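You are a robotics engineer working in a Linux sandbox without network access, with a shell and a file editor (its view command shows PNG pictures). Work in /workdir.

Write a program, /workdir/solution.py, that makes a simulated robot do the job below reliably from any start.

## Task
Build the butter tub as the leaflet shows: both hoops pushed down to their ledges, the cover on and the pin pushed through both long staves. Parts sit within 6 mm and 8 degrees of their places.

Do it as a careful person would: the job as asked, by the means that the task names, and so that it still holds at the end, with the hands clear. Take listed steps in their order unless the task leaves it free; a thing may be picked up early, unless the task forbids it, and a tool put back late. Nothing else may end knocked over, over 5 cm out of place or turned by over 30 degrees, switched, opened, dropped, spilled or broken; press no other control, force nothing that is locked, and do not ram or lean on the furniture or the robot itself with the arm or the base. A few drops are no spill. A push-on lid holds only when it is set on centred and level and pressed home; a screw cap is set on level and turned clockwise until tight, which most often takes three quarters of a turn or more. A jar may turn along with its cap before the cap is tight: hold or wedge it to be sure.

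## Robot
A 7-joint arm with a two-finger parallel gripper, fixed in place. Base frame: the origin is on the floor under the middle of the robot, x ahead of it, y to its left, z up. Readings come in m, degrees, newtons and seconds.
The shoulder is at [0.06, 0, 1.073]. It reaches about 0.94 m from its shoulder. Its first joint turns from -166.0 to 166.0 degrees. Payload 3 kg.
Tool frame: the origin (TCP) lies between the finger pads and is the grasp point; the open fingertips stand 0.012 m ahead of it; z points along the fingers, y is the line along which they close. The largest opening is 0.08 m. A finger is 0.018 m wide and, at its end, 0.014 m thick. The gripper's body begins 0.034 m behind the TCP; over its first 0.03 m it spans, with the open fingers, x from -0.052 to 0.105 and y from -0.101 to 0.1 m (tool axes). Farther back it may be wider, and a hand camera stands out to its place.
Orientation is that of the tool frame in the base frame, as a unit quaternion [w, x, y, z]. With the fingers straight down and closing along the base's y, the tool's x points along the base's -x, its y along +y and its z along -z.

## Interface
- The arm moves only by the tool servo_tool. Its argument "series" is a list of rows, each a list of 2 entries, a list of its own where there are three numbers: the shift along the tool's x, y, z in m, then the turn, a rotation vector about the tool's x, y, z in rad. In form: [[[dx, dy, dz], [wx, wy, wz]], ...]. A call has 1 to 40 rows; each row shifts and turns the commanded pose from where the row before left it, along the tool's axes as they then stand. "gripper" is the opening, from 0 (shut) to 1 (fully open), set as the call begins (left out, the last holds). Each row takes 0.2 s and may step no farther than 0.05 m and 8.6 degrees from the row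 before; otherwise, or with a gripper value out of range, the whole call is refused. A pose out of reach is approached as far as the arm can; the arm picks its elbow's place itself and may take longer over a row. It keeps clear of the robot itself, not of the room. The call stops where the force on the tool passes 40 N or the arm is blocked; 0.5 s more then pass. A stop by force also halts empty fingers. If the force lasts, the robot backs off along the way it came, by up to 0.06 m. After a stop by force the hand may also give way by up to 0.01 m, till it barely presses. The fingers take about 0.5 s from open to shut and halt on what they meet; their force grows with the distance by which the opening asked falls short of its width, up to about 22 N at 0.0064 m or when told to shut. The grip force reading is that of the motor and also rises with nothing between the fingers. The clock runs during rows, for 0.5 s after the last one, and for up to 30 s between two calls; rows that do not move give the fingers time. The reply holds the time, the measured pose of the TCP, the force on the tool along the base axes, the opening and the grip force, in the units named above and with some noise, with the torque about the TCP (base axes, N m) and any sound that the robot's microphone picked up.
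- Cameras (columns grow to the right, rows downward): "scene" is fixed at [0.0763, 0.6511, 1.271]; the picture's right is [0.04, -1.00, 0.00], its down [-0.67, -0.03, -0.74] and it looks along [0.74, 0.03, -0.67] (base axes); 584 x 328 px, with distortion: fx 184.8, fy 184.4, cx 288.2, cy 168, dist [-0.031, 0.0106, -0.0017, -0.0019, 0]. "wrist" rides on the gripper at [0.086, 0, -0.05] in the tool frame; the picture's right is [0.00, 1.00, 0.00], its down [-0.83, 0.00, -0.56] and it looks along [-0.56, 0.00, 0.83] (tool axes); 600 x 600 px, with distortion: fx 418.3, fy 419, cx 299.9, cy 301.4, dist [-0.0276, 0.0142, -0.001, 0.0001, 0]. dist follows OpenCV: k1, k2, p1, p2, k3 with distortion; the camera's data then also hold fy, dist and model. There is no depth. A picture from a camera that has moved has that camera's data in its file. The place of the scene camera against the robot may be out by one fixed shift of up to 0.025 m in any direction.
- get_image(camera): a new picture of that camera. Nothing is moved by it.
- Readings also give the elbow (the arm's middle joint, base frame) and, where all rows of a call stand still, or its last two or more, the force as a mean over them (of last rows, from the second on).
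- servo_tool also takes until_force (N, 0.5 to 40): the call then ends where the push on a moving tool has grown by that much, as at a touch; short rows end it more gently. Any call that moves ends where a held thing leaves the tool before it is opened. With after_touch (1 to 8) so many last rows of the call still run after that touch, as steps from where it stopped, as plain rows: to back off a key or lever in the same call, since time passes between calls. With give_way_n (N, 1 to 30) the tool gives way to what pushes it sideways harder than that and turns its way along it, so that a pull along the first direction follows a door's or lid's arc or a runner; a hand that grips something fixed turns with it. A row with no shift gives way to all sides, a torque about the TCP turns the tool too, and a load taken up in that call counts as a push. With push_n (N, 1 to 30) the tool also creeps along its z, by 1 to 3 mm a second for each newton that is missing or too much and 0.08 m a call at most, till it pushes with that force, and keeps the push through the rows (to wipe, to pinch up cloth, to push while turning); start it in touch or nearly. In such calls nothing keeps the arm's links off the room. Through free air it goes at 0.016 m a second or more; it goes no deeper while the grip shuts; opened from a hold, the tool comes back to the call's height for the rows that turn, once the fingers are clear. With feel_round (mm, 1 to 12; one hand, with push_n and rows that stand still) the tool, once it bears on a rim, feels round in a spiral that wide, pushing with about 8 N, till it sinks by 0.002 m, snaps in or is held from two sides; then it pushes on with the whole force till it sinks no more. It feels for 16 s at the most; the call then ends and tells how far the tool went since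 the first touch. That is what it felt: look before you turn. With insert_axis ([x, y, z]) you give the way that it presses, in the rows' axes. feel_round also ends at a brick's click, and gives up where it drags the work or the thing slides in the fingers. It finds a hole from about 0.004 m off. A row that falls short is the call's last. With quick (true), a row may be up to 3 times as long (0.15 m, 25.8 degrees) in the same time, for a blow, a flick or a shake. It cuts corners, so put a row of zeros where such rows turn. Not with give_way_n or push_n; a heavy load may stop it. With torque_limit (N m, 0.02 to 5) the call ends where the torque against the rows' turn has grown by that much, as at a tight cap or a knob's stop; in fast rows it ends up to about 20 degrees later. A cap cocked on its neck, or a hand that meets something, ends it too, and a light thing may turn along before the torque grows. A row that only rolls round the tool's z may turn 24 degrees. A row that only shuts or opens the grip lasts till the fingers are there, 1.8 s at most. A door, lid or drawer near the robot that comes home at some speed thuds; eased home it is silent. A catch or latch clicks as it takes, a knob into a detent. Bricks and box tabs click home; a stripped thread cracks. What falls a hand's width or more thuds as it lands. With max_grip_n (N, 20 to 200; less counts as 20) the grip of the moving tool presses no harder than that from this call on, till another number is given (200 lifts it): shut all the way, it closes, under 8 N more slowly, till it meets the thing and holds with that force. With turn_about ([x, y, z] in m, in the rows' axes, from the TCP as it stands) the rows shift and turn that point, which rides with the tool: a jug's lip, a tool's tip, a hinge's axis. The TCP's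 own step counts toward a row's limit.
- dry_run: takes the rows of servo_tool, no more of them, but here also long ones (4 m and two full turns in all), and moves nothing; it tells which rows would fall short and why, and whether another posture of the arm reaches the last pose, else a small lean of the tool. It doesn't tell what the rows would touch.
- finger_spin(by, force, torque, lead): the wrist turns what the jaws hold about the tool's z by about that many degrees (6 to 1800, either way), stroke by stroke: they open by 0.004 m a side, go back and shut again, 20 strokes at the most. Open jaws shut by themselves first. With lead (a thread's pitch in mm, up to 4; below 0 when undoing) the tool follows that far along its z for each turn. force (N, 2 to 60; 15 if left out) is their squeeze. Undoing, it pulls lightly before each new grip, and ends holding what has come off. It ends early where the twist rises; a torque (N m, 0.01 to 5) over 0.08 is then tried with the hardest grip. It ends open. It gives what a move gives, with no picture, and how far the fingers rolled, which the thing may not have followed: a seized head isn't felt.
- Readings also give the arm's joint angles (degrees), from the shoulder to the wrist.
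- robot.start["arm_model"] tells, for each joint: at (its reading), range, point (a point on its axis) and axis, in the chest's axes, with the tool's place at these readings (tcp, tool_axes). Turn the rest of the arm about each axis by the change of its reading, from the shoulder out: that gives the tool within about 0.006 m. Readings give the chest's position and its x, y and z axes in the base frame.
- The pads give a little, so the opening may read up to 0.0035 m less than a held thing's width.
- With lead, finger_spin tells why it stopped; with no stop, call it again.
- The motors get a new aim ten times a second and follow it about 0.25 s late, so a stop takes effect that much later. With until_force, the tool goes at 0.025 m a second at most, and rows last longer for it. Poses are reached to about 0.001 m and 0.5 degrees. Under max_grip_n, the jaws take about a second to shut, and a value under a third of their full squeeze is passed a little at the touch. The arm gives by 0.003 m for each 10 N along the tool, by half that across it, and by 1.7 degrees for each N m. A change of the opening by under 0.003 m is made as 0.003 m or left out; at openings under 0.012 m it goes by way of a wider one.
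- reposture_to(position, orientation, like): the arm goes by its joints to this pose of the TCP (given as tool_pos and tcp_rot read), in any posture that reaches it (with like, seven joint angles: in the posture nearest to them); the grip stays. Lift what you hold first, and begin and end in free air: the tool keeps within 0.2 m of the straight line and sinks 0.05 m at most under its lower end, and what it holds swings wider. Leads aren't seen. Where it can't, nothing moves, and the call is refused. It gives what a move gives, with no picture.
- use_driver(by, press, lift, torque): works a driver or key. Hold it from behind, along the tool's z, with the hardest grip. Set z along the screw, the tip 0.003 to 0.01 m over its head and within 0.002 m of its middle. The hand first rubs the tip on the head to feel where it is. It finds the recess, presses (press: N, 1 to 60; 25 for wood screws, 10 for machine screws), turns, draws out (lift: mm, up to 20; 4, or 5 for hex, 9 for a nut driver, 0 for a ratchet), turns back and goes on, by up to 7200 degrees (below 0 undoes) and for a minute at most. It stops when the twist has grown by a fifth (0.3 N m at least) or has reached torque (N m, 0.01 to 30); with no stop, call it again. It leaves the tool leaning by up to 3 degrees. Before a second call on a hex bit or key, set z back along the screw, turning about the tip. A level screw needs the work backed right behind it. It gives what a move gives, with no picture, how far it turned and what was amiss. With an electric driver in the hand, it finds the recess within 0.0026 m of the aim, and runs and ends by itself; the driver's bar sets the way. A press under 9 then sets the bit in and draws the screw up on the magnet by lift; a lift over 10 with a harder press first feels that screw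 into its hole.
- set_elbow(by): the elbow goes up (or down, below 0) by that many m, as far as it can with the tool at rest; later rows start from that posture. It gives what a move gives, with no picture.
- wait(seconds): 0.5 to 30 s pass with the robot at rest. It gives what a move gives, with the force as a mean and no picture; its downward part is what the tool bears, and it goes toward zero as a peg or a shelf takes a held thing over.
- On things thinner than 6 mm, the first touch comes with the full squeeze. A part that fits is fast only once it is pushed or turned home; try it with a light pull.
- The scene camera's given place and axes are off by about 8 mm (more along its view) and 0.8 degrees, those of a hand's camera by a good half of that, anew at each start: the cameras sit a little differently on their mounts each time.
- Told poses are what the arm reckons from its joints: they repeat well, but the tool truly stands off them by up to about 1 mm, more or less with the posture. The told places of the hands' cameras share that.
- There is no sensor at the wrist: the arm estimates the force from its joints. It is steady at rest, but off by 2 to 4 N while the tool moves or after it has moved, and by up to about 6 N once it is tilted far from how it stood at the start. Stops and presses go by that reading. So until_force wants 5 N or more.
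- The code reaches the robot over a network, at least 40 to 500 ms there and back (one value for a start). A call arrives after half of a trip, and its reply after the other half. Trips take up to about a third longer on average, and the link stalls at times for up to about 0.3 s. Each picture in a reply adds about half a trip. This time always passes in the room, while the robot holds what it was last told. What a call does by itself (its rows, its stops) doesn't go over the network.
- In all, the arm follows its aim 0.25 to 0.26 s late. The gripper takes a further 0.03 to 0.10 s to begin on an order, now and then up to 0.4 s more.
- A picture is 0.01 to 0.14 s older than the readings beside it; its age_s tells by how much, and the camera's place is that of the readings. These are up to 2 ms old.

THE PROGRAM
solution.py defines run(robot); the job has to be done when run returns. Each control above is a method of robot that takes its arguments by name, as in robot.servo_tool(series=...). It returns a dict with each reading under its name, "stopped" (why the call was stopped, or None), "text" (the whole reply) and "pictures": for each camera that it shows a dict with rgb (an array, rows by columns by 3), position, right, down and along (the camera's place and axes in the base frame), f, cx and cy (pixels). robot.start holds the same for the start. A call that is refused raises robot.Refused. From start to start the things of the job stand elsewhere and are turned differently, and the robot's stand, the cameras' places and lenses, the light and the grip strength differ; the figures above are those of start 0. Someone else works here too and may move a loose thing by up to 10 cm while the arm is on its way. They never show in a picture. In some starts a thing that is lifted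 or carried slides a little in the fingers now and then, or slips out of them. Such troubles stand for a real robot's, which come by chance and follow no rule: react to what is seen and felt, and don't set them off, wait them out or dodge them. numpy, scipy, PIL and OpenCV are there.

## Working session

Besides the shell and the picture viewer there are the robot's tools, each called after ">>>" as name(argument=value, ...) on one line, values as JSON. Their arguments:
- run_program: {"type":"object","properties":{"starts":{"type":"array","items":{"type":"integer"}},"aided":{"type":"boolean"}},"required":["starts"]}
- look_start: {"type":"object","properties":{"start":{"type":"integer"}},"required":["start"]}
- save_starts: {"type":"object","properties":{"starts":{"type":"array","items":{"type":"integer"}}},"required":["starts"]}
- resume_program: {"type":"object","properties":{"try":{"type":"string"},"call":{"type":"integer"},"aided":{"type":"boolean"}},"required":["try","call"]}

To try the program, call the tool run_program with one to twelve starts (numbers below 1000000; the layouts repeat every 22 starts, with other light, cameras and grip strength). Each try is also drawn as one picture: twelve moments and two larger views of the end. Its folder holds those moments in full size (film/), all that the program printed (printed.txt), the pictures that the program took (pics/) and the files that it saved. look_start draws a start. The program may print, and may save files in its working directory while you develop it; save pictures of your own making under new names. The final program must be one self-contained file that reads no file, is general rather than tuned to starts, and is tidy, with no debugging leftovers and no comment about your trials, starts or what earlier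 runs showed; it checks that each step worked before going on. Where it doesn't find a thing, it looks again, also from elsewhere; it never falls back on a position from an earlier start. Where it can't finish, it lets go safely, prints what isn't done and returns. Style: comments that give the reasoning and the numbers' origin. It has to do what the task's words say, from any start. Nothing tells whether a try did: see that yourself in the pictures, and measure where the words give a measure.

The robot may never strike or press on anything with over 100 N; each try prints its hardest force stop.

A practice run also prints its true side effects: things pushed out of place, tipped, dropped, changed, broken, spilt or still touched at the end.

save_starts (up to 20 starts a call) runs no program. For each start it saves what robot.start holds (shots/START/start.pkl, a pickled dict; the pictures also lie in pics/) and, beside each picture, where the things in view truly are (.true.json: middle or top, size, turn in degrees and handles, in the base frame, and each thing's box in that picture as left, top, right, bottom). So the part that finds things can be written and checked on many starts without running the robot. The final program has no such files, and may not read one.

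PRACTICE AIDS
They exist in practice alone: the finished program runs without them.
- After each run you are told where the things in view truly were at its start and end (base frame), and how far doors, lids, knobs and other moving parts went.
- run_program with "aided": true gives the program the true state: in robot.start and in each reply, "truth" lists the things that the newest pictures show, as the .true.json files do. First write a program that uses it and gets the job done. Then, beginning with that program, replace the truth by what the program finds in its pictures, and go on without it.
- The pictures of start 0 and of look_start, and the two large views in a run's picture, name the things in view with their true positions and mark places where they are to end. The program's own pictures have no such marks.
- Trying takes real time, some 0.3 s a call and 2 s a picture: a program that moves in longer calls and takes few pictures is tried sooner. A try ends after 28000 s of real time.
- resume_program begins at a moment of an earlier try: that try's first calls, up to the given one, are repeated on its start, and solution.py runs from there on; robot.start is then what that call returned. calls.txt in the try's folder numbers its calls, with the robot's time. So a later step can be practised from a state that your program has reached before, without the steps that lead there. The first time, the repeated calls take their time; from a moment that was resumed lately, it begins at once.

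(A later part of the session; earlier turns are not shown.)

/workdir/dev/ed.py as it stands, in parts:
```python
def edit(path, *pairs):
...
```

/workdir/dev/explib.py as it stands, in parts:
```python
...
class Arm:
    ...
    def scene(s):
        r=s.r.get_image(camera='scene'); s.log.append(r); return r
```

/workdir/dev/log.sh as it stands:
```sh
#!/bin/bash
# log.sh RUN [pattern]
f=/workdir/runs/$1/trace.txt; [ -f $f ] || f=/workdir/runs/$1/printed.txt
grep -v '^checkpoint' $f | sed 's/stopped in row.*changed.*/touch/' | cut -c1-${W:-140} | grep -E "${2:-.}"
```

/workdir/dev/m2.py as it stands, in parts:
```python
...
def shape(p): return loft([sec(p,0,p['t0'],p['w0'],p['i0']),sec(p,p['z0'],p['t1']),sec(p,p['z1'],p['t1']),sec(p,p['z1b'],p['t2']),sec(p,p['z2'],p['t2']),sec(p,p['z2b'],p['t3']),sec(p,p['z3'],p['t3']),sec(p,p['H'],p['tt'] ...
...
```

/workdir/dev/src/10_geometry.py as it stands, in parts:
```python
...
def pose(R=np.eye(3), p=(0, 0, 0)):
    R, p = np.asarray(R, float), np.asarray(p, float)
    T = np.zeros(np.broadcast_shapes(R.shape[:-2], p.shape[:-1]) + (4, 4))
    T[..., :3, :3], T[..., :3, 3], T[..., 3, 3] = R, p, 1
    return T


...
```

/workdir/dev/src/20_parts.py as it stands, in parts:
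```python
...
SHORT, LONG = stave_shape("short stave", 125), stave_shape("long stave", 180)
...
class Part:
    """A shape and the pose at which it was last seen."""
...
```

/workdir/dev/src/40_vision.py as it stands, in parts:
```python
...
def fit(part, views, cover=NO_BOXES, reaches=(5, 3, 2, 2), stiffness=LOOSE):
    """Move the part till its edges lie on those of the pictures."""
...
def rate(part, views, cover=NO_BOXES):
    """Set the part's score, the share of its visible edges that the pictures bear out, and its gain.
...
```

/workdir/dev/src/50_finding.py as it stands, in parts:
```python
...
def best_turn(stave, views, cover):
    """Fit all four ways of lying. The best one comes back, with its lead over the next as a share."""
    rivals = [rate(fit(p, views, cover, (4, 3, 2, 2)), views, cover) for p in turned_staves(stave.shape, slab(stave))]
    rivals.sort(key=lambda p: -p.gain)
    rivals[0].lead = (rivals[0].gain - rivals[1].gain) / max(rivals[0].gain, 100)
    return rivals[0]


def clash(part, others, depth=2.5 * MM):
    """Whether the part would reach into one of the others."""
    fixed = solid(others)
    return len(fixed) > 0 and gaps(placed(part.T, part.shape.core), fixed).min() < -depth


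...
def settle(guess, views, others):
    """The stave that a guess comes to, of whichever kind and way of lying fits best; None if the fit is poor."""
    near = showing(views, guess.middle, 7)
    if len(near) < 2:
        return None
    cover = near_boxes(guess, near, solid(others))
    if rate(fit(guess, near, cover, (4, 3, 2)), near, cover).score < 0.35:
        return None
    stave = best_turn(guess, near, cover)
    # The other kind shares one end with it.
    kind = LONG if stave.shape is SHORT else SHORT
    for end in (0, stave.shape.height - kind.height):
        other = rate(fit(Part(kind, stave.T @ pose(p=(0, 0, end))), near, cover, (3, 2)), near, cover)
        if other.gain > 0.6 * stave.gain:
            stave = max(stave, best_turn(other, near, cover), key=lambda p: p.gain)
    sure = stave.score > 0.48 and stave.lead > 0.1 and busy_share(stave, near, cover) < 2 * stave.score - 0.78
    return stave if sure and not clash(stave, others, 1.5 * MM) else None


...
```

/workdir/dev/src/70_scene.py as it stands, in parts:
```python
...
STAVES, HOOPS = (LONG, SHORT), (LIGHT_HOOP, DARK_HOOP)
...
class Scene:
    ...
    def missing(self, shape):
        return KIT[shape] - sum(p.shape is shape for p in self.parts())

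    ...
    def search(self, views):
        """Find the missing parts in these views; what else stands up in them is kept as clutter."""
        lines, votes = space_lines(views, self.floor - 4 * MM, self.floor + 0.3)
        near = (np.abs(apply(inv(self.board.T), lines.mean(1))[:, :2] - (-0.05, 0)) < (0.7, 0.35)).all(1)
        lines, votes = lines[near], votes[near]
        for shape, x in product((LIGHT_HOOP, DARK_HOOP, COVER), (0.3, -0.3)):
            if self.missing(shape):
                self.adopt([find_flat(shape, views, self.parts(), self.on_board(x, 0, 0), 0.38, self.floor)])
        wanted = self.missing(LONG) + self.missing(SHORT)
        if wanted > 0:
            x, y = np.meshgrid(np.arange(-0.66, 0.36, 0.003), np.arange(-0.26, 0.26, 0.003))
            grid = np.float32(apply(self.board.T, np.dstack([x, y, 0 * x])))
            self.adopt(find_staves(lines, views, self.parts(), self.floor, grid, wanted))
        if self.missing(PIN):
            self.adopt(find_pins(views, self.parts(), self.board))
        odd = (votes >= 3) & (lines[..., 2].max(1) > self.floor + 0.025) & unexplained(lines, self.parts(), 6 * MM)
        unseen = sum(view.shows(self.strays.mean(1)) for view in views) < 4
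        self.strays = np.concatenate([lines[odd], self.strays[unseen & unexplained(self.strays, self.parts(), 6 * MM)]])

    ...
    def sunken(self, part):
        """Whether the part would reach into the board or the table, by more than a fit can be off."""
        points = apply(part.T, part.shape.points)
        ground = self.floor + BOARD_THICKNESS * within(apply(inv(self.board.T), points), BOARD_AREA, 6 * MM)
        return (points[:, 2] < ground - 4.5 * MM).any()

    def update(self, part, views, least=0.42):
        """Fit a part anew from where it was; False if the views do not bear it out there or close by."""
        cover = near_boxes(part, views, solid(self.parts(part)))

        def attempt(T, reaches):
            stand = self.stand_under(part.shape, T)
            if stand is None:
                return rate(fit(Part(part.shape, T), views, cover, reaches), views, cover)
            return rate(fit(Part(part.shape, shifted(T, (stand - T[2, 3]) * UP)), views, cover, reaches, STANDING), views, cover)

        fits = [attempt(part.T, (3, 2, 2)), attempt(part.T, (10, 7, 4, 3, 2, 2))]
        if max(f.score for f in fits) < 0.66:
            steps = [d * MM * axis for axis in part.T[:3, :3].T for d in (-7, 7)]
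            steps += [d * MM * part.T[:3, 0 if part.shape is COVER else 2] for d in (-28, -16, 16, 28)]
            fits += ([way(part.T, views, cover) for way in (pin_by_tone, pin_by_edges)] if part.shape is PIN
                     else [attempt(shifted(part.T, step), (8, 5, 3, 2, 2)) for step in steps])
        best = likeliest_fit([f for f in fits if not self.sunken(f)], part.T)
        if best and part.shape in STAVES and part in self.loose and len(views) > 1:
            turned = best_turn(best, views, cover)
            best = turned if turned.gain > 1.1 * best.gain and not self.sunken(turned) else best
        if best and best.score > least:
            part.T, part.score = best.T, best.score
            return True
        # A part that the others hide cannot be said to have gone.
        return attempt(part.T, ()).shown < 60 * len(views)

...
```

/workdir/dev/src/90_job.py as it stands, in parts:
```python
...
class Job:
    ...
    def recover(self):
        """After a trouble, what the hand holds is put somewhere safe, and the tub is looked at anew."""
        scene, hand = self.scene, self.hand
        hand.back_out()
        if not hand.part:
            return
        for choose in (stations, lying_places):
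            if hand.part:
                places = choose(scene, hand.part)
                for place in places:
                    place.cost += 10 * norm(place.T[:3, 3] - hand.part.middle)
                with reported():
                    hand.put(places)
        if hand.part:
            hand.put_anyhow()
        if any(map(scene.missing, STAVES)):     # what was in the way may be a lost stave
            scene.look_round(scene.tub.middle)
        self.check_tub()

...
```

```bash
cd /workdir/dev && cat ed.py && cat > e1.py <<'E'
from ed import edit
edit('src/70_scene.py',
 ("""        wanted = self.missing(LONG) + self.missing(SHORT)
        if wanted > 0:
""","""        # A false find of one kind must not end the search for the other.
        wanted = sum(max(0, self.missing(shape)) for shape in STAVES)
        if wanted:
"""),
 ("""            turned = best_turn(best, views, cover)
            best = turned if turned.gain > 1.1 * best.gain and not self.sunken(turned) else best
        if best and best.score > least:
""","""            rival = best_kind(best, views, cover)
            best = rival if rival.gain > 1.1 * best.gain and not self.sunken(rival) else best
        if best and best.shape is part.shape and best.score > least:
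"""))
edit('src/50_finding.py',
 ("""    stave = best_turn(guess, near, cover)
    # The other kind shares one end with it.
    kind = LONG if stave.shape is SHORT else SHORT
    for end in (0, stave.shape.height - kind.height):
        other = rate(fit(Part(kind, stave.T @ pose(p=(0, 0, end))), near, cover, (3, 2)), near, cover)
        if other.gain > 0.6 * stave.gain:
            stave = max(stave, best_turn(other, near, cover), key=lambda p: p.gain)
""","""    stave = best_kind(guess, near, cover)
"""),
 ("""def clash(part,""",'''def best_kind(guess, views, cover):
    """The stave that fits best where the guess lies, in any way of lying, and also of the other kind with one end in common."""
    rivals = [best_turn(guess, views, cover)]
    stave, kind = rivals[0], LONG if guess.shape is SHORT else SHORT
    for end in (0, stave.shape.height - kind.height):
        other = rate(fit(Part(kind, stave.T @ pose(p=(0, 0, end))), views, cover, (3, 2)), views, cover)
        if other.gain > 0.6 * stave.gain:
            rivals.append(best_turn(other, views, cover))
    return max(rivals, key=lambda p: p.gain)


def clash(part,'''))
edit('src/90_job.py',
 ("""        if any(map(scene.missing, STAVES)):     # what""","""        if any(scene.missing(shape) > 0 for shape in STAVES):       # what"""))
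E
python e1.py; grep -n "missing(" src/*.py; cat reg.py | head -40
```

```text
def edit(path, *pairs):
    s=open('/workdir/dev/'+path).read()
    for old,new in pairs:
        if isinstance(old,tuple):
            i=s.index(old[0]); j=s.index(old[1],i) if old[1] else len(s); s=s[:i]+new+s[j:]
        else:
            assert old in s,(path,old); s=s.replace(old,new)
    open('/workdir/dev/'+path,'w').write(s)
src/70_scene.py:65:    def missing(self, shape):
src/70_scene.py:149:        while spots and any(self.missing(shape) > 0 for shape in STAVES):
src/70_scene.py:160:            if self.missing(shape):
src/70_scene.py:163:        wanted = sum(max(0, self.missing(shape)) for shape in STAVES)
src/70_scene.py:168:        if self.missing(PIN):
src/70_scene.py:178:            if (part.shape in STAVES or self.missing(part.shape)) and (part.score > 0.55 or not refuted):
src/70_scene.py:206:            if stave or self.missing(shape):
src/90_job.py:51:        if any(scene.missing(shape) > 0 for shape in STAVES):       # what was in the way may be a lost stave
from t2 import *
for r in (sys.argv[1:] or SCANS):
    sc=mk(r); sc.loose=[]; V,_,_=scan(r); t=time.time(); sc.search(V)
    print(r,'%.0fs'%(time.time()-t),{k.name:sc.missing(k) for k in KIT if sc.missing(k)},len(sc.strays))
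    compare([p for p in sc.loose if p.shape in STAVES],truth(r))
```

```bash
cd /workdir/dev && W=200 ./log.sh 052_start286 '.' | awk '/^\[11[5-9][0-9] |^\[12|^\[13|^\[14/{p=1} p' | head -150
```

```text
[124 t186 c57] MOVE short stave (6,-164,16) up [ 0.82 -0.58 -0.  ] -> NUDGE (20,-149,16) cinf
   update short stave True s0.91 2 [-0.1  0.4 -0.2] [ 0.1  0.  -0.1]
   glance [-0.1 -0.1  0.1]
   tub True s0.80 [-0.   0.2 -0. ] [-0.  -0.  -0.1]
   tub True s0.80 [ 0.  0. -0.] [ 0.  -0.  -0.1]
  TUB doubt [] 
   update light hoop True s0.74 3 [0.2 0.1 0. ] [-0.2  0.1  0. ]
   update short stave True s0.77 6 [-0.1  0.1 -0.3] [ 0.1 -0.1 -0.4]
   update short stave False s0.91 6 [0. 0. 0.] [0. 0. 0.]
   update short stave True s0.64 6 [ 0.5  0.  -0.5] [-0.2 -0.2 -0.6]
[161 t238 c61] SEARCH 7 missing {} strays 1 UNSEEN [] UNTRUE []
[161 t238 c62] MOVE short stave (11,-160,16) up [ 0.79 -0.61  0.  ] -> NUDGE (7,-179,16) cinf
   update short stave True s0.88 2 [ 0.1  0.  -0.3] [-0.  -0.   0.1]
   glance [-0.2 -0.  -0.1]
   update short stave True s0.78 6 [ 0.2  0.4 -0.3] [0.3 0.1 0.6]
   update short stave True s0.69 5 [ 1.2 -0.2 -0.3] [-0.1 -1.2  1.1]
   update short stave True s0.81 6 [ -0.9   0.3 -15.2] [-3.7  2.5 -4.7]
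[196 t285 c64] SEARCH 7 missing {} strays 1 UNSEEN [] UNTRUE []
[196 t285 c65] MOVE short stave (6,-163,15) up [ 0.84 -0.55  0.  ] -> slide -10 (226,-163,7) cinf
   update short stave True s0.76 2 [-0.2  0.5  0.3] [0.  0.  0.1]
   glance [-0.1 -0.   0.1]
   feel short 12.0 F [ 0.3 -1.7  0. ] touch
   update short stave False s0.76 2 [0. 0. 0.] [-0.  0. -0.]
   update light hoop True s0.72 4 [-0.2 -0.1  0.1] [0.  0.1 0. ]
   update short stave True s0.78 6 [ 0.9  3.5 -4.7] [ 2.4 -0.2  2. ]
   update short stave True s0.94 4 [ 0.2 -0.2 -0.1] [-0.1 -0.2 -0.1]
   update short stave True s0.55 4 [-2.1 -2.  -1.9] [ 1.6 -1.1  4.1]
   update short stave False s0.76 6 [0. 0. 0.] [-0.  0. -0.]
[238 t337 c68] SEARCH 7 missing {} strays 1 UNSEEN [] UNTRUE []
[238 t337 c68] Trouble: the short stave was not where it had been seen
[238 t337 c73] MOVE short stave (-67,-135,22) up [ 0.96 -0.01  0.27] -> None (-210,5,62) c2.3
   update short stave True s0.79 2 [-0.1  0.1 -0.1] [ 0.   0.1 -0.5]
  take w38 at [ 11.   0. 111.] way [-0.87  0.   -0.5 ] down -0.97 
   glance [0.1 0.  0.2]
   held s0.83   [255 t365 c74] in hand gap 37.2 True [ 0.4 -0.1  0.1] [-0.  -0.3  0. ]
   held s0.68   [261 t374 c74] in hand gap 37.2 True [ 0.9 -0.  -0.4] [-0.  -0.1  0.1]
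[264 t383 c75] MOVE short stave (-67,-104,10) up [-0.99  0.15 -0.  ] -> None (-375,-135,62) c3.2
   update short stave True s0.69 2 [ 2.9  1.6 -5.8] [ 0.7 -1.4 -4.6]
  take w40 at [-2.  0. 78.] way [ 0.98  0.   -0.17] down -0.99 shallow
   glance [-0.1  0.1  0.2]
  [278 t405 c76] STOP servo_tool [-1.6  0.2  7.7] stopped in row 1: the force on the tool passed its limit at 40 N (the readings are from after the stop); the commanded pose is now the measured one
[280 t409 c76] Trouble: the fingers did not get hold of the short stave
[280 t409 c77] MOVE short stave (-72,-101,9) up [-1.    0.08  0.03] -> None (-375,-135,62) c3.4
   update short stave True s0.86 2 [-0.1  1.8 -0.7] [ 1.4 -0.  -0.3]
  take w40 at [-4.  0. 83.] way [ 0.87  0.   -0.5 ] down -0.88 shallow
   glance [ 0.2 -0.  -0.1]
  [297 t434 c78] STOP servo_tool [0.4 0.4 0.1] stopped in row 3: the held thing left the tool; the commanded pose is now the measured one
   tub True s0.75 [ 0.  0. -0.] [0.  0.  0.2]
   tub True s0.75 [-0. -0. -0.] [ 0. -0. -0.]
  TUB doubt [] 
   update light hoop True s0.72 3 [ 0.3 -0.1 -0.5] [-0.   0.3  0. ]
   update short stave True s0.85 6 [-0.2  0.2 -0.3] [ 0.2  0.2 -0.1]
   update pin True s0.78 3 [ 0.3 -0.6 -0.9] [-0.1  0.  -0.2]
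   update short stave True s0.81 6 [-0.3 -1.  -0.6] [-1.   0.1  0.7]
   update short stave True s0.68 4 [-0.4  0.6  0.1] [ 0.1  0.  -0.4]
[326 t472 c82] SEARCH 7 missing {} strays 1 UNSEEN [] UNTRUE []
[326 t472 c82] Trouble: the short stave slipped out of the fingers
[326 t472 c83] MOVE short stave (-66,-102,9) up [-1.    0.08  0.04] -> None (-375,-135,62) c2.6
   update short stave True s0.85 2 [-0.4  0.1 -0.2] [-0.1 -0.  -0.4]
  take w40 at [-1.  0. 78.] way [ 0.98  0.   -0.17] down -0.99 shallow
   glance [-0.1 -0.1 -0.3]
  [340 t495 c83] STOP servo_tool [1.2 2.5 5.8] stopped in row 1: the force on the tool passed its limit at 40 N (the readings are from after the stop); the commanded pose is now the measured one
[342 t498 c83] Trouble: the fingers did not get hold of the short stave
[342 t498 c84] MOVE short stave (3,-162,7) up [ 1.   -0.01  0.  ] -> slide 10 (223,-162,7) cinf
   update short stave True s0.88 2 [0.3 0.3 0.1] [ 0.   0.  -0.2]
   glance [ 0.  -0.1 -0.1]
   feel short 10.0 F [-0.1  0.8  1. ] touch
   feel short 223.0 F [-0.8 -0.9  1.6] touch
   update short stave True s0.85 2 [-0.3  9.1  0.2] [4.9 0.3 0.3]
[362 t523 c85] MOVE short stave (4,-160,7) up [1. 0. 0.] -> slide -10 (224,-160,7) cinf
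   update short stave True s0.85 2 [ 0. -0.  0.] [-0.  0. -0.]
   glance [-0.1 -0.2 -0.4]
   feel short 7.1 F [1.2 0.8 2.3] touch
   feel short 212.7 F [0.3 0.4 0.5] touch
   update short stave True s0.88 2 [-0.   4.5  0.1] [-0.1  0.   0.4]
[377 t542 c86] MOVE short stave (4,-161,7) up [ 1.  0. -0.] -> slide -10 (220,-118,7) cinf
   update short stave True s0.88 2 [-0.  0. -0.] [-0.  0. -0.]
   glance [-0.1 -0.1 -0.2]
   feel short 7.3 F [ 0.7  0.9 -0.4] touch
   feel short 216.3 F [0.4 2.5 1. ] touch
   update short stave True s0.89 2 [0.3 0.7 0. ] [-1.  -0.1  0.2]
[392 t561 c88] MOVE short stave (-66,-102,9) up [-1.    0.07  0.03] -> None (-210,-135,62) c3.2
   update short stave True s0.83 2 [ 0.5  1.7 -1.7] [ 2.7 -0.1 -0. ]
  take w40 at [-4.  0. 83.] way [ 0.87  0.   -0.5 ] down -0.88 shallow
   glance [ 0.3 -0.  -0.2]
   held s0.80   [409 t584 c89] in hand gap 38.9 True [-0.3  1.1  0.4] [ 0.5 -0.3 -1.8]
   held s0.80   [415 t593 c89] in hand gap 38.2 True [-0.1  1.  -0.3] [-0.2  0.5 -9.9]
   held s0.81   [418 t595 c89] in hand gap 38.2 True [ 0.   0.1 -0.2] [ 0.  -0.   0.2]
   feel short 0.8 F [-0.6 -1.8  3.5] touch
[421 t603 c90] MOVE long stave (-534,39,-3) up [1.   0.01 0.  ] -> 0 (64,0,95) c0.9
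   update long stave True s0.75 2 [ 0.2 -0.3  0. ] [-0.  -0.2 -0.1]
  take w40 at [18.  0. 91.] way [-0.87 -0.02 -0.5 ] down -0.87 shallow
   glance [-0.2  0.   0.2]
   held s0.75   [440 t630 c91] in hand gap 39.1 True [ 0.6  0.1 -0.3] [0.2 0.  0.8]
   held s0.77   [446 t639 c91] in hand gap 38.9 True [-0.3  0.2 -0.7] [-0.1  0.3 -5.3]
   held s0.76   [449 t642 c92] in hand gap 38.9 True [-0.2 -0.3  0.1] [ 0.  -0.  -0.1]
   tub True s0.56 [ 1.2 -0.2 -0. ] [-0. -0.  0.]
   feel short 3.8 F [-0.8 -0.5  2.5] touch
   tub True s0.57 [-1.   0.5  0. ] [-0.  -0.  -0.7]
   tub True s0.72 [-0. -0. -0.] [ 0.  0. -0.]
  TUB doubt [] 0:0.75(-0.9,-0.4)
[463 t666 c94] MOVE long stave (-391,90,4) up [-0.99 -0.11 -0.08] -> None (-155,5,90) c2.4
   update long stave True s0.68 2 [ 0.2 -0.3  0. ] [-0.1 -0.1  0.8]
  take w38 at [ -5.   0. 158.] way [ 0.79  0.   -0.62] down -0.74 shallow
   glance [-0.1 -0.   0. ]
   held s0.67   [480 t688 c94] in hand gap 37.4 True [-3.2  0.4  0. ] [0.1 1.  1.4]
   held s0.76   [486 t697 c95] in hand gap 37.2 True [ 4.1 -0.   0.4] [ 0.1 -1.4  2.6]
   held s0.79   [489 t699 c95] in hand gap 37.2 True [-0.6 -0.3  0.1] [ 0.   0.3 -0.2]
   feel short 1.3 F [-0.3 -0.5  2.9] touch
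[492 t707 c96] MOVE long stave (-154,6,90) up [-0.  0.  1.] -> 5 (-64,0,95) c0.2
   update long stave True s0.82 2 [ 1.  -0.  -0.5] [-0.2 -3.3  0.5]
  take w8 at [  4.   0. 151.] way [ 0.  0. -1.] down -1.00 
   glance [ 0.2 -0.1 -0.1]
   held s0.69   [513 t739 c97] in hand gap 7.4 True [ 0.  -1.1  3. ] [ 1.3 -0.6 -0.6]
   held s0.71   [516 t742 c98] in hand gap 7.4 True [0.2 0.7 0. ] [ 0.1  0.  -0.1]
   tub True s0.76 [ 0.3  0.1 -0. ] [ 0. -0. -0.]
   feel short 7.0 F [-0.1 -0.1  3.3] touch
   tub True s0.60 [-0.3 -0.3  0. ] [-0.  -0.  -0.1]
   tub True s0.70 [-0. -0. -0.] [ 0.  0. -0.]
  TUB doubt [] 0:0.67(-1.0,-0.6) 5:0.73(-0.7,-3.5)
[528 t763 c99] MOVE short stave (-210,5,63) up [-0.  0.  1.] -> 1 (52,39,68) c1.5
   update short stave True s0.73 2 [ 0.6  0.1 -0. ] [ 0.  -0.2  0.4]
  take w8 at [  4.   4. 121.] way [ 0.   -0.1  -0.99] down -0.99 
   glance [-0.3  0.3 -0.1]
   held s0.65   [546 t791 c100] in hand gap 7.2 True [-0.7 -0.3  0.2] [-0.   0.5 -0.5]
   held s0.57   [550 t796 c101] in hand gap 7.2 True [0.3 0.2 0.2] [ 0.1 -0.  -0.2]
   tub True s0.65 [-0.2  0.1  0. ] [-0. -0.  0.]
   feel short 4.7 F [0.4 2.3 1.1] touch
   tub True s0.62 [ 0.1  0.  -0. ] [ 0. -0. -0.]
   tub True s0.69 [ 0.  0. -0.] [-0.  0. -0.]
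  TUB doubt [] 0:0.69(-1.0,-0.5) 1:0.85(-1.7,0.2) 5:0.66(-0.5,-3.3)
[562 t817 c102] MOVE short stave (-375,5,63) up [0. 0. 1.] -> 4 (-50,42,68) c1.5
   update short stave True s0.68 2 [0.9 0.4 0. ] [ 0.  -0.6  0.9]
  take w8 at [  4.  -4. 121.] way [ 0.    0.1  -0.99] down -0.99 
   glance [-0.  -0.  -0.2]
   held s0.74   [581 t842 c103] in hand gap 7.2 True [ 0.4 -0.2  0.5] [0.  0.6 1.3]
   held s0.61   [587 t853 c104] in hand gap 7.2 True [-1.4 -0.8 -0.2] [-0.1  0.1 -0.1]
   tub True s0.60 [-0.   0.3  0. ] [-0.  0. -0.]
   feel short 7.6 F [ 1.2 -0.1 -0.4] touch
   tub True s0.55 [-1.7  1.   0. ] [-0.   0.  -0.1]
   tub True s0.64 [-0.  0. -0.] [-0.  0. -0.]
  TUB doubt [] 0:0.69(-0.7,-0.1) 1:0.71(-1.1,0.3) 4:0.75(-0.5,-3.4) 5:0.52(-0.6,-2.7)
[599 t873 c105] MOVE short stave (-210,-135,63) up [0. 0. 1.] -> 2 (19,62,68) c0.4
   update short stave True s0.84 2 [ 0.7 -0.3 -0.2] [-0.  -0.1 -0.1]
  take w8 at [  4.   0. 111.] way [ 0.  0. -1.] down -1.00 
   glance [ 0.2 -0.2 -0. ]
   held s0.62   [620 t905 c106] in hand gap 7.4 True [-0.3 -0.3  1.7] [ 0.7 -0.3 -0.4]
   held s0.61   [625 t913 c107] in hand gap 7.4 True [ 0.5 -0.2 -0.8] [-0.6  0.   0.2]
   tub True s0.65 [-0.3 -0.4  0. ] [ 0. -0. -0.]
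   feel short 4.6 F [-0.6  1.8  3.5] touch
```

```bash
cd /workdir/dev && cat src/86_hand.py
```

```text
# ------------------------------------------------------------------ handling the parts


class Hand:
    """Takes, carries, sets down and slides parts. Each step is checked by touch or by sight."""

    def __init__(self, scene):
        self.scene, self.arm = scene, scene.arm
        self.part = self.grip = self.width = None       # what it holds, and that part's pose in the tool frame

    @property
    def boxes(self):
        held = placed(self.grip, self.part.shape.boxes) if self.part else NO_BOXES
        return np.concatenate([hand_boxes(self.arm.opening), held])

    def go(self, q, goal):
        travel(self.arm, q, goal, self.boxes, self.scene.obstacles(self.part))

    def back_out(self):
        """If the hand stands so tightly that no way up is clear, it feels its way to where there is the most room."""
        arm, tool, obstacles = self.arm, self.boxes, self.scene.obstacles(self.part)
        if room_on_way(arm.q, tool, obstacles) > 0.02 or len(ways_up(arm.q, tool, obstacles)) > 1:
            return
        steps = [rise * UP + 0.06 * level_dir(a * DEG) for rise in (0.02, 0.1) for a in range(0, 360, 45)] + [0.1 * UP]
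        ways = [follow(arm.q, between(arm.T, shifted(arm.T, step), 0.02, 1)) for step in steps]
        merits = [-np.inf if way is None else room_on_way(way[-1], tool, obstacles) + 3 * room_on_way(way, tool, obstacles)
                  for way in ways]
        arm.feel(shifted(arm.T, steps[np.argmax(merits)]), force=8)

    def glance(self, part, views):
        """A last look, for someone may have moved the part meanwhile. Gives the small motion by which its pose changed."""
        scene, view, before = self.scene, self.arm.picture(), part.T
        here = scene.refit(part, [view], (4, 3, 2))
        if here.shown > 150 and (here.score < 0.3 or norm(here.middle - part.middle) > 6 * MM):
            scene.views = []
            raise Trouble(f"the {part.shape.name} seems to have moved")
        part.T = scene.refit(part, views + [view], (3, 2, 2)).T
        scene.views = []
        return part.T @ inv(before)

    def take(self, part, hold, views):
        arm = self.arm
        opening = opening_for(hold.width, PLAY)
        arm.grip(opening)
        # A symmetric part is from now on reckoned in the turn for which the grasp was planned.
        part.failed, part.T = [inv(hold.T) @ part.T @ T for T in part.failed], hold.T
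        goal = hold.T @ hold.grasp
        part.failed.append(hold.grasp)      # till it has been set down well
        self.go(hold.q_empty, shifted(goal, hold.way))
        goal = self.glance(part, views) @ goal
        # Where the bite is small, the fingertips go on till they feel what the part lies on.
        deeper = 2.5 * MM * hold.shallow
        arm.servo(shifted(goal, hold.way))
        if arm.feel(goal, shifted(goal, -deeper * UP)) < deeper + 2.5 * MM:
            arm.grip(0)
            self.width = hold.width
            if self.is_gripping():
                self.part, self.grip = part, inv(arm.T) @ part.T
                return self.lift(hold)
            arm.grip(opening)
        arm.feel(shifted(goal, hold.way), force=15)
        raise Trouble(f"the fingers did not get hold of the {part.shape.name}")

    def is_gripping(self):
        # The pads give by up to 3.5 mm.
        return max(self.width - 5 * MM, 0.35 * self.width) < self.arm.opening < self.width + 2.5 * MM

    def lift(self, hold):
        """Lift the part free, and see that it still sits well enough in the fingers to be carried."""
        arm, part, start, way, gripped = self.arm, self.part, self.arm.T, hold.laden[-1], self.grip
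        if arm.feel(shifted(start, 0.3 * way), force=14) > 4 * MM and self.is_gripping():
            arm.servo(start)
            self.let_go(hold.way)
            raise Trouble(f"the {part.shape.name} is caught on something")
        arm.servo(shifted(start, way), step=0.015)
        if not self.measure():
            arm.feel(start, force=6)
            self.let_go(hold.way)
            self.scene.look_round(part.middle)
            raise Trouble(f"the {part.shape.name} was not to be seen in the fingers")
        if apart(inv(gripped), inv(self.grip))[0] > 6 * MM and point_gaps(arm.T[None, :3, 3], part.boxes).min() > 3 * MM:
            raise Trouble(f"the {part.shape.name} has slid to the ends of the fingers")

    def measure(self):
        """See how the part sits in the fingers, for it may slide or swing. Gives the view, if it shows that."""
        arm, part, view = self.arm, self.part, self.arm.picture(with_fingers=True)
        if not self.is_gripping():
            self.part = None
            self.scene.forget(part)
            self.let_go(0.03 * UP)
            self.scene.look_round(arm.T[:3, 3], 0.16)
            raise Trouble(f"the {part.shape.name} slipped out of the fingers")
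        cover = np.concatenate([placed(arm.T, grown(fingers(arm.opening + MM), -0.5 * MM)), solid(self.scene.built.values())])
        held = held_pose(part.shape, arm.T, self.grip, view, cover)
        if held:
            if part.shape is PIN:       # its roll cannot be seen
                held.T = pose(axes(held.T[:3, 2], (arm.T @ self.grip)[:3, 0]), held.T[:3, 3])
            self.grip, part.T = inv(arm.T) @ held.T, held.T
        return held and view

    def best_drop(self, places):
        """The best hold in which the part, as it sits in the fingers, can be brought to one of the places; or None."""
        arm, obstacles = self.arm, self.scene.obstacles(self.part)
        grasp = Grasps(inv(self.grip)[None], np.array([self.width]), np.zeros(1), np.zeros(1), np.zeros(1, bool))
        for squeeze in (0, 1.5 * MM, 3 * MM):
            ends = drops(self.part.shape, grasp, places, obstacles, squeeze)
            for hold in ends:       # once the hand is there, it had better stay
                hold.cost -= close_to(shifted(hold.T, hold.laden[-1]), arm.T @ self.grip, 0.03, 15 * DEG)
            for _ in range(6):
                plan = cheapest([ends], obstacles)
                if not plan:
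                    break
                if route(arm.q, plan[0].q_laden, self.boxes, obstacles) is not None:
                    return plan[0]
                ends.remove(plan[0])
        return None

    def bring(self, places):
        """Carry the part to where the way into the best of the places begins; gives the hold and a view from there.

        If it has slid on the way, the hand may have to stand otherwise, so that is planned anew.
        """
        for allowed in (2, 2, 4, 5):
            grip, hold = self.grip, self.best_drop(places)
            if not hold:
                break
            try:
                self.go(hold.q_laden, shifted(hold.T @ hold.grasp, hold.laden[-1]))
            finally:
                view = self.measure()
            if not view:
                break
            if close_to(grip, self.grip, allowed * MM, allowed * DEG):
                return hold, view
        raise Trouble(f"held as it is, the {self.part.shape.name} cannot be put there")

    def put(self, places):
        """Set the part down in one of the places, and let go once it is felt to rest there. Gives the place."""
        arm, part = self.arm, self.part
        # If it catches on an edge, it tries a little to each side.
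        for aside in ((0, 0), (0, 0), (1.5, 0), (-1.5, 0), (0, 1.5), (0, -1.5)):
            hold, view = self.bring(places)
            place, places = hold.place, [hold.place]
            if place.frame is self.scene.board:
                self.scene.refit_board([view], self.in_front())
            elif not self.sees_tub(view):
                raise Trouble("the tub is not where it was")
            if self.enter(place, pose(p=(*np.multiply(aside, MM), 0)) @ inv(place.T) @ hold.T):
                held = arm.T @ self.grip
                part.T, part.failed, part.stuck = shifted(held, (place.T[2, 3] - held[2, 3]) * UP), [], False
                self.let_go(hold.way)
                return place
        self.scene.misses.append(places[0].T[:3, 3])
        raise Trouble(f"the {part.shape.name} does not go in")

    def in_front(self):
        """The boxes of the fingers and the held part, which hide some of the camera's view."""
        self.part.T = self.arm.T @ self.grip
        return grown(np.concatenate([placed(self.arm.T, fingers(self.arm.opening)), self.part.boxes]), MM)

    def sees_tub(self, view):
        return self.scene.refit_tub([view], self.in_front())

    def enter(self, place, local):
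        """Lead the held part to this pose in the place's frame. If it does not get there, lead it out again and give False."""
        arm, back = self.arm, unit(place.entry[0])
        offsets, passed, start, tub_seen = place.entry[::-1] + [np.zeros(3)], [arm.aim], place.frame.middle, True
        for leg in list(zip(offsets, offsets[1:])) if place.watched else [offsets]:
            last, grip = leg[-1] is offsets[-1], self.grip
            way = [shifted(place.T @ local @ inv(grip), offset) for offset in leg]
            arm.feel(*way, shifted(way[-1], -last * place.beyond * back), force=place.force if last else 6, step=0.004)
            passed += [T for T in way[:-1] if place.watched or dot(T[:3, 3] - arm.T[:3, 3], back) > -MM]
            off = arm.T[:3, 3] - way[-1][:3, 3]
            if place.slack < dot(off, back) < place.guided:
                # It binds. Drawn out again, it might take the tub along, so it gets a firmer push and is left to settle.
                arm.feel(way[-1], force=12, step=0.004)
                return True
            if dot(off, back) > place.slack or norm(np.cross(off, back)) > 3 * MM or not self.is_gripping():
                break
            if place.watched and not (last and place.beyond):       # a touch in the right place needs no look
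                view = arm.picture(with_fingers=True) if norm(leg[-1]) < place.hidden else self.measure()
                tub_seen = not view or self.sees_tub(view)
                pushed = dot(start - place.frame.middle, unit(leg[0] - leg[1]))
                if not tub_seen or pushed > 3 * MM or not close_to(grip, self.grip, 5 * MM, 4 * DEG):
                    break
        else:
            return True
        arm.feel(*passed[::-1], force=15)
        if not tub_seen:
            raise Trouble("the tub has moved")
        return False

    def put_anyhow(self):
        """However the part may hang, lower it over the roomiest spot in reach till it touches, and let go."""
        arm, scene = self.arm, self.scene
        x, y = np.meshgrid(np.arange(-0.36, 0.37, 0.03), np.arange(-0.15, 0.06, 0.03))
        spots = apply(scene.board.T, np.c_[x.ravel(), y.ravel(), 0 * x.ravel()])
        tall = boxes_of(p for p in scene.parts(self.part) if p is scene.tub or p.middle[2] > scene.floor + 0.05)
        low = np.concatenate([scene.board.boxes[1:], boxes_of(scene.parts(self.part, scene.board))])
        merit = (np.minimum(point_gaps(spots, np.concatenate([scene.clutter, tall])).min(1), 0.2)
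                 + np.minimum(point_gaps(spots, low).min(1), 0.1)
                 - np.maximum(0, out_from_shoulder(spots) - 0.62) - 0.1 * norm(spots - arm.T[:3, 3], axis=1))
        spot = spots[merit.argmax()]
        above = pose(axes(-UP, arm.T[:3, 0] - arm.T[:3, 2]), spot + 0.2 * UP)
        try:
            options = np.concatenate([postures(above @ pose(rot(2, a * DEG)))[:1] for a in range(0, 360, 45)])
            q = options[np.abs(options - arm.q).max(1).argmin()]
            self.go(q, tool_pose(q))
        finally:
            arm.feel(shifted(arm.T, (spot[2] + 0.012 - arm.T[2, 3]) * UP), force=6)
            scene.forget(self.part)
            self.let_go(0.06 * UP)
        scene.look_round(spot)

    def let_go(self, way):
        self.arm.grip(opening_for(self.width, RELEASE))
        self.part = None
        self.arm.feel(shifted(self.arm.aim, way), force=15)

    def withdraw(self):
        """End with an empty hand, clear of the work."""
        if self.part:
            self.put_anyhow()
        if self.scene.board:
            self.scene.rise()

    def straighten(self, stave, place):
        """Close the fingers round the top of a leaning stave, where that top belongs."""
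        arm, play = self.arm, 0.013
        grasps = grasps_of(stave.shape)
        grasps = grasps[(grasps.width < 9 * MM) & (grasps.T[:, 2, 2] < -0.97)]
        obstacles = self.scene.obstacles(stave)
        plan = cheapest([holds(place.T, grasps, play, [MM * UP], obstacles)], obstacles)
        if plan:
            goal, self.width = place.T @ plan[0].grasp, plan[0].width
            arm.grip(opening_for(self.width, play))
            self.go(plan[0].q_empty, shifted(goal, plan[0].way))
            if arm.feel(goal) < 2.5 * MM:
                arm.grip(0)
                stave.T = place.T
            self.let_go(plan[0].way)

    def push_hoop(self, shape, sides):
        """Push a hoop down from one of these sides. Gives how far over its ledge it stays, or None if there is no way."""
        arm, found = self.arm, pushing_way(self.scene, shape, sides)
        if not found:
            return None
        q, above, home = found
        arm.grip(0)
        self.go(q, above)
        arm.feel(shifted(home, -7 * MM * UP), force=10, step=0.004)
        height = arm.T[2, 3] - home[2, 3] + 1.5 * MM        # the pads and the ledge give by that much
        arm.servo(above)
        return height

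    def come_over(self, move, found, views):
        """Bring the shut fingers over the start of the path that was found for a slide or a push; gives that path."""
        self.scene.slides.append((move.part.T, move.end))
        if not found:
            raise Trouble(f"the fingers cannot get at the {move.part.shape.name} to move it")
        q, path = found
        self.arm.grip(0)
        self.go(q, shifted(path[0], 0.04 * UP))
        self.glance(move.part, views)
        return path

    def nudge(self, move, views):
        """Set the shut fingers down behind a lying part and push it, till it is there or meets something."""
        arm, part, way = self.arm, move.part, unit(move.step)
        path = self.come_over(move, nudging_path(self.scene, part, move.step), views)
        if arm.feel(path[0]) < 2 * MM:
            arm.feel(path[-1])
            part.T = shifted(part.T, max(0, dot(arm.T[:3, 3] - path[0, :3, 3], way) - NUDGE_GAP) * way)
        arm.feel(shifted(arm.T, 0.04 * UP - NUDGE_GAP * way), force=15)
        self.scene.look_round(part.middle)

    def slide(self, move, views):
        """Press the shut fingertips on a lying part, whose pads grip better than wood on wood, and slide it."""
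        arm, part = self.arm, move.part
        path = self.come_over(move, sliding_path(self.scene, part, move.motions), views)
        arm.feel(shifted(path[0], -7 * MM * UP), force=6, step=0.004)
        height = arm.T[2, 3] - path[0, 2, 3]
        if abs(height) < 6 * MM:
            if move.sinks:
                arm.servo(rest=3, push_n=8)
                arm.servo(*shifted(path[1:], height * UP), step=0.003, turn=2 * DEG, push_n=8, until_force=9)
            else:
                # The arm gives by 3 mm for each 10 N, so this presses with about 10 N.
                pressed = shifted(path, (height - 3 * MM) * UP)
                arm.servo(pressed[0])
                arm.feel(*pressed[1:], force=15)
        arm.aim = arm.T
        done = norm((arm.T[:3, 3] - path[-1, :3, 3])[:2]) < 0.01
        part.T = move.end if done else pose(arm.T[:3, :3], np.r_[arm.T[:2, 3], path[0, 2, 3]]) @ inv(path[0]) @ part.T
        arm.servo(shifted(arm.T, 0.04 * UP))
        self.scene.check(part)


def held_pose(shape, tool, grip, view, cover):
    """The held part as fitted to one view, from its last grip and from ways in which it may have slipped; or None."""
    def attempt(T, reaches):
        return rate(fit(Part(shape, T), [view], cover, reaches, LOOSE / 4), [view], cover)

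    def slipped(swings, tilts, shifts):
        return np.array([tool @ pose(rot(1, swing * DEG) @ rot(0, tilt * DEG), (x * MM, 0, z * MM)) @ grip
                         for swing, tilt, (x, z) in product(swings, tilts, shifts)])

    def likeliest(guesses, count):
        i = np.flatnonzero(shape.crease)[::2]
        along = shape.along[i] @ np.swapaxes(guesses[:, :3, :3], 1, 2)
        value, shown = view.evidence(apply(guesses, shape.points[i]), along, view.broad_edges())
        merit = np.minimum(value, 1).sum(1) / (shown.sum(1) + 0.3 * len(i))
        return [attempt(T, (8, 5, 3, 2, 2)) for T in guesses[np.argsort(-merit)[:count]]]

    def best(fits, least):
        # The part has to lie between the pads.
        fits = [f for f in fits if f.score > least and point_gaps(apply(tool, [0.008 * UP]), f.boxes).min() < 0.011]
        return likeliest_fit(fits, tool @ grip)

    close = [attempt(tool @ grip, reaches) for reaches in ((4, 3, 2, 2), (12, 8, 5, 3, 2, 2))]
    if shape in STAVES and not best(close, 0.78):
        # It may roll over its bevels, and at its end near the camera a millimetre is a dozen pixels.
        close += [attempt(tool @ grip @ nudged(np.eye(4), shape.middle, np.array([0, 0, along * MM, 0, 0, roll * DEG])),
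                          (30, 20, 14, 9, 6, 4, 3, 2, 2)) for roll in (0, -7, 7, -14, 14, -21, 21) for along in (0, -2.5, 2.5)]
    if not best(close, 0.66):
        down = -tool[2, [0, 2]]
        shifts = [d * down + step for d in range(0, 25, 3) for step in ((0, 0), (3, 0), (-3, 0), (0, 3), (0, -3))]
        close += likeliest(slipped(range(-9, 10, 3), range(-8, 9, 2), shifts), 20)
    if not best(close, 0.55):
        shifts = list(product(range(-15, 16, 3), repeat=2))
        close += [f for f in likeliest(slipped(np.arange(-90, 91, 2.5), [0], shifts), 15) if f.score > 0.6]
    return best(close, 0.45) or best([f for f in close if apart(f.T, tool @ grip)[0] < 2 * MM], 0.3)
```

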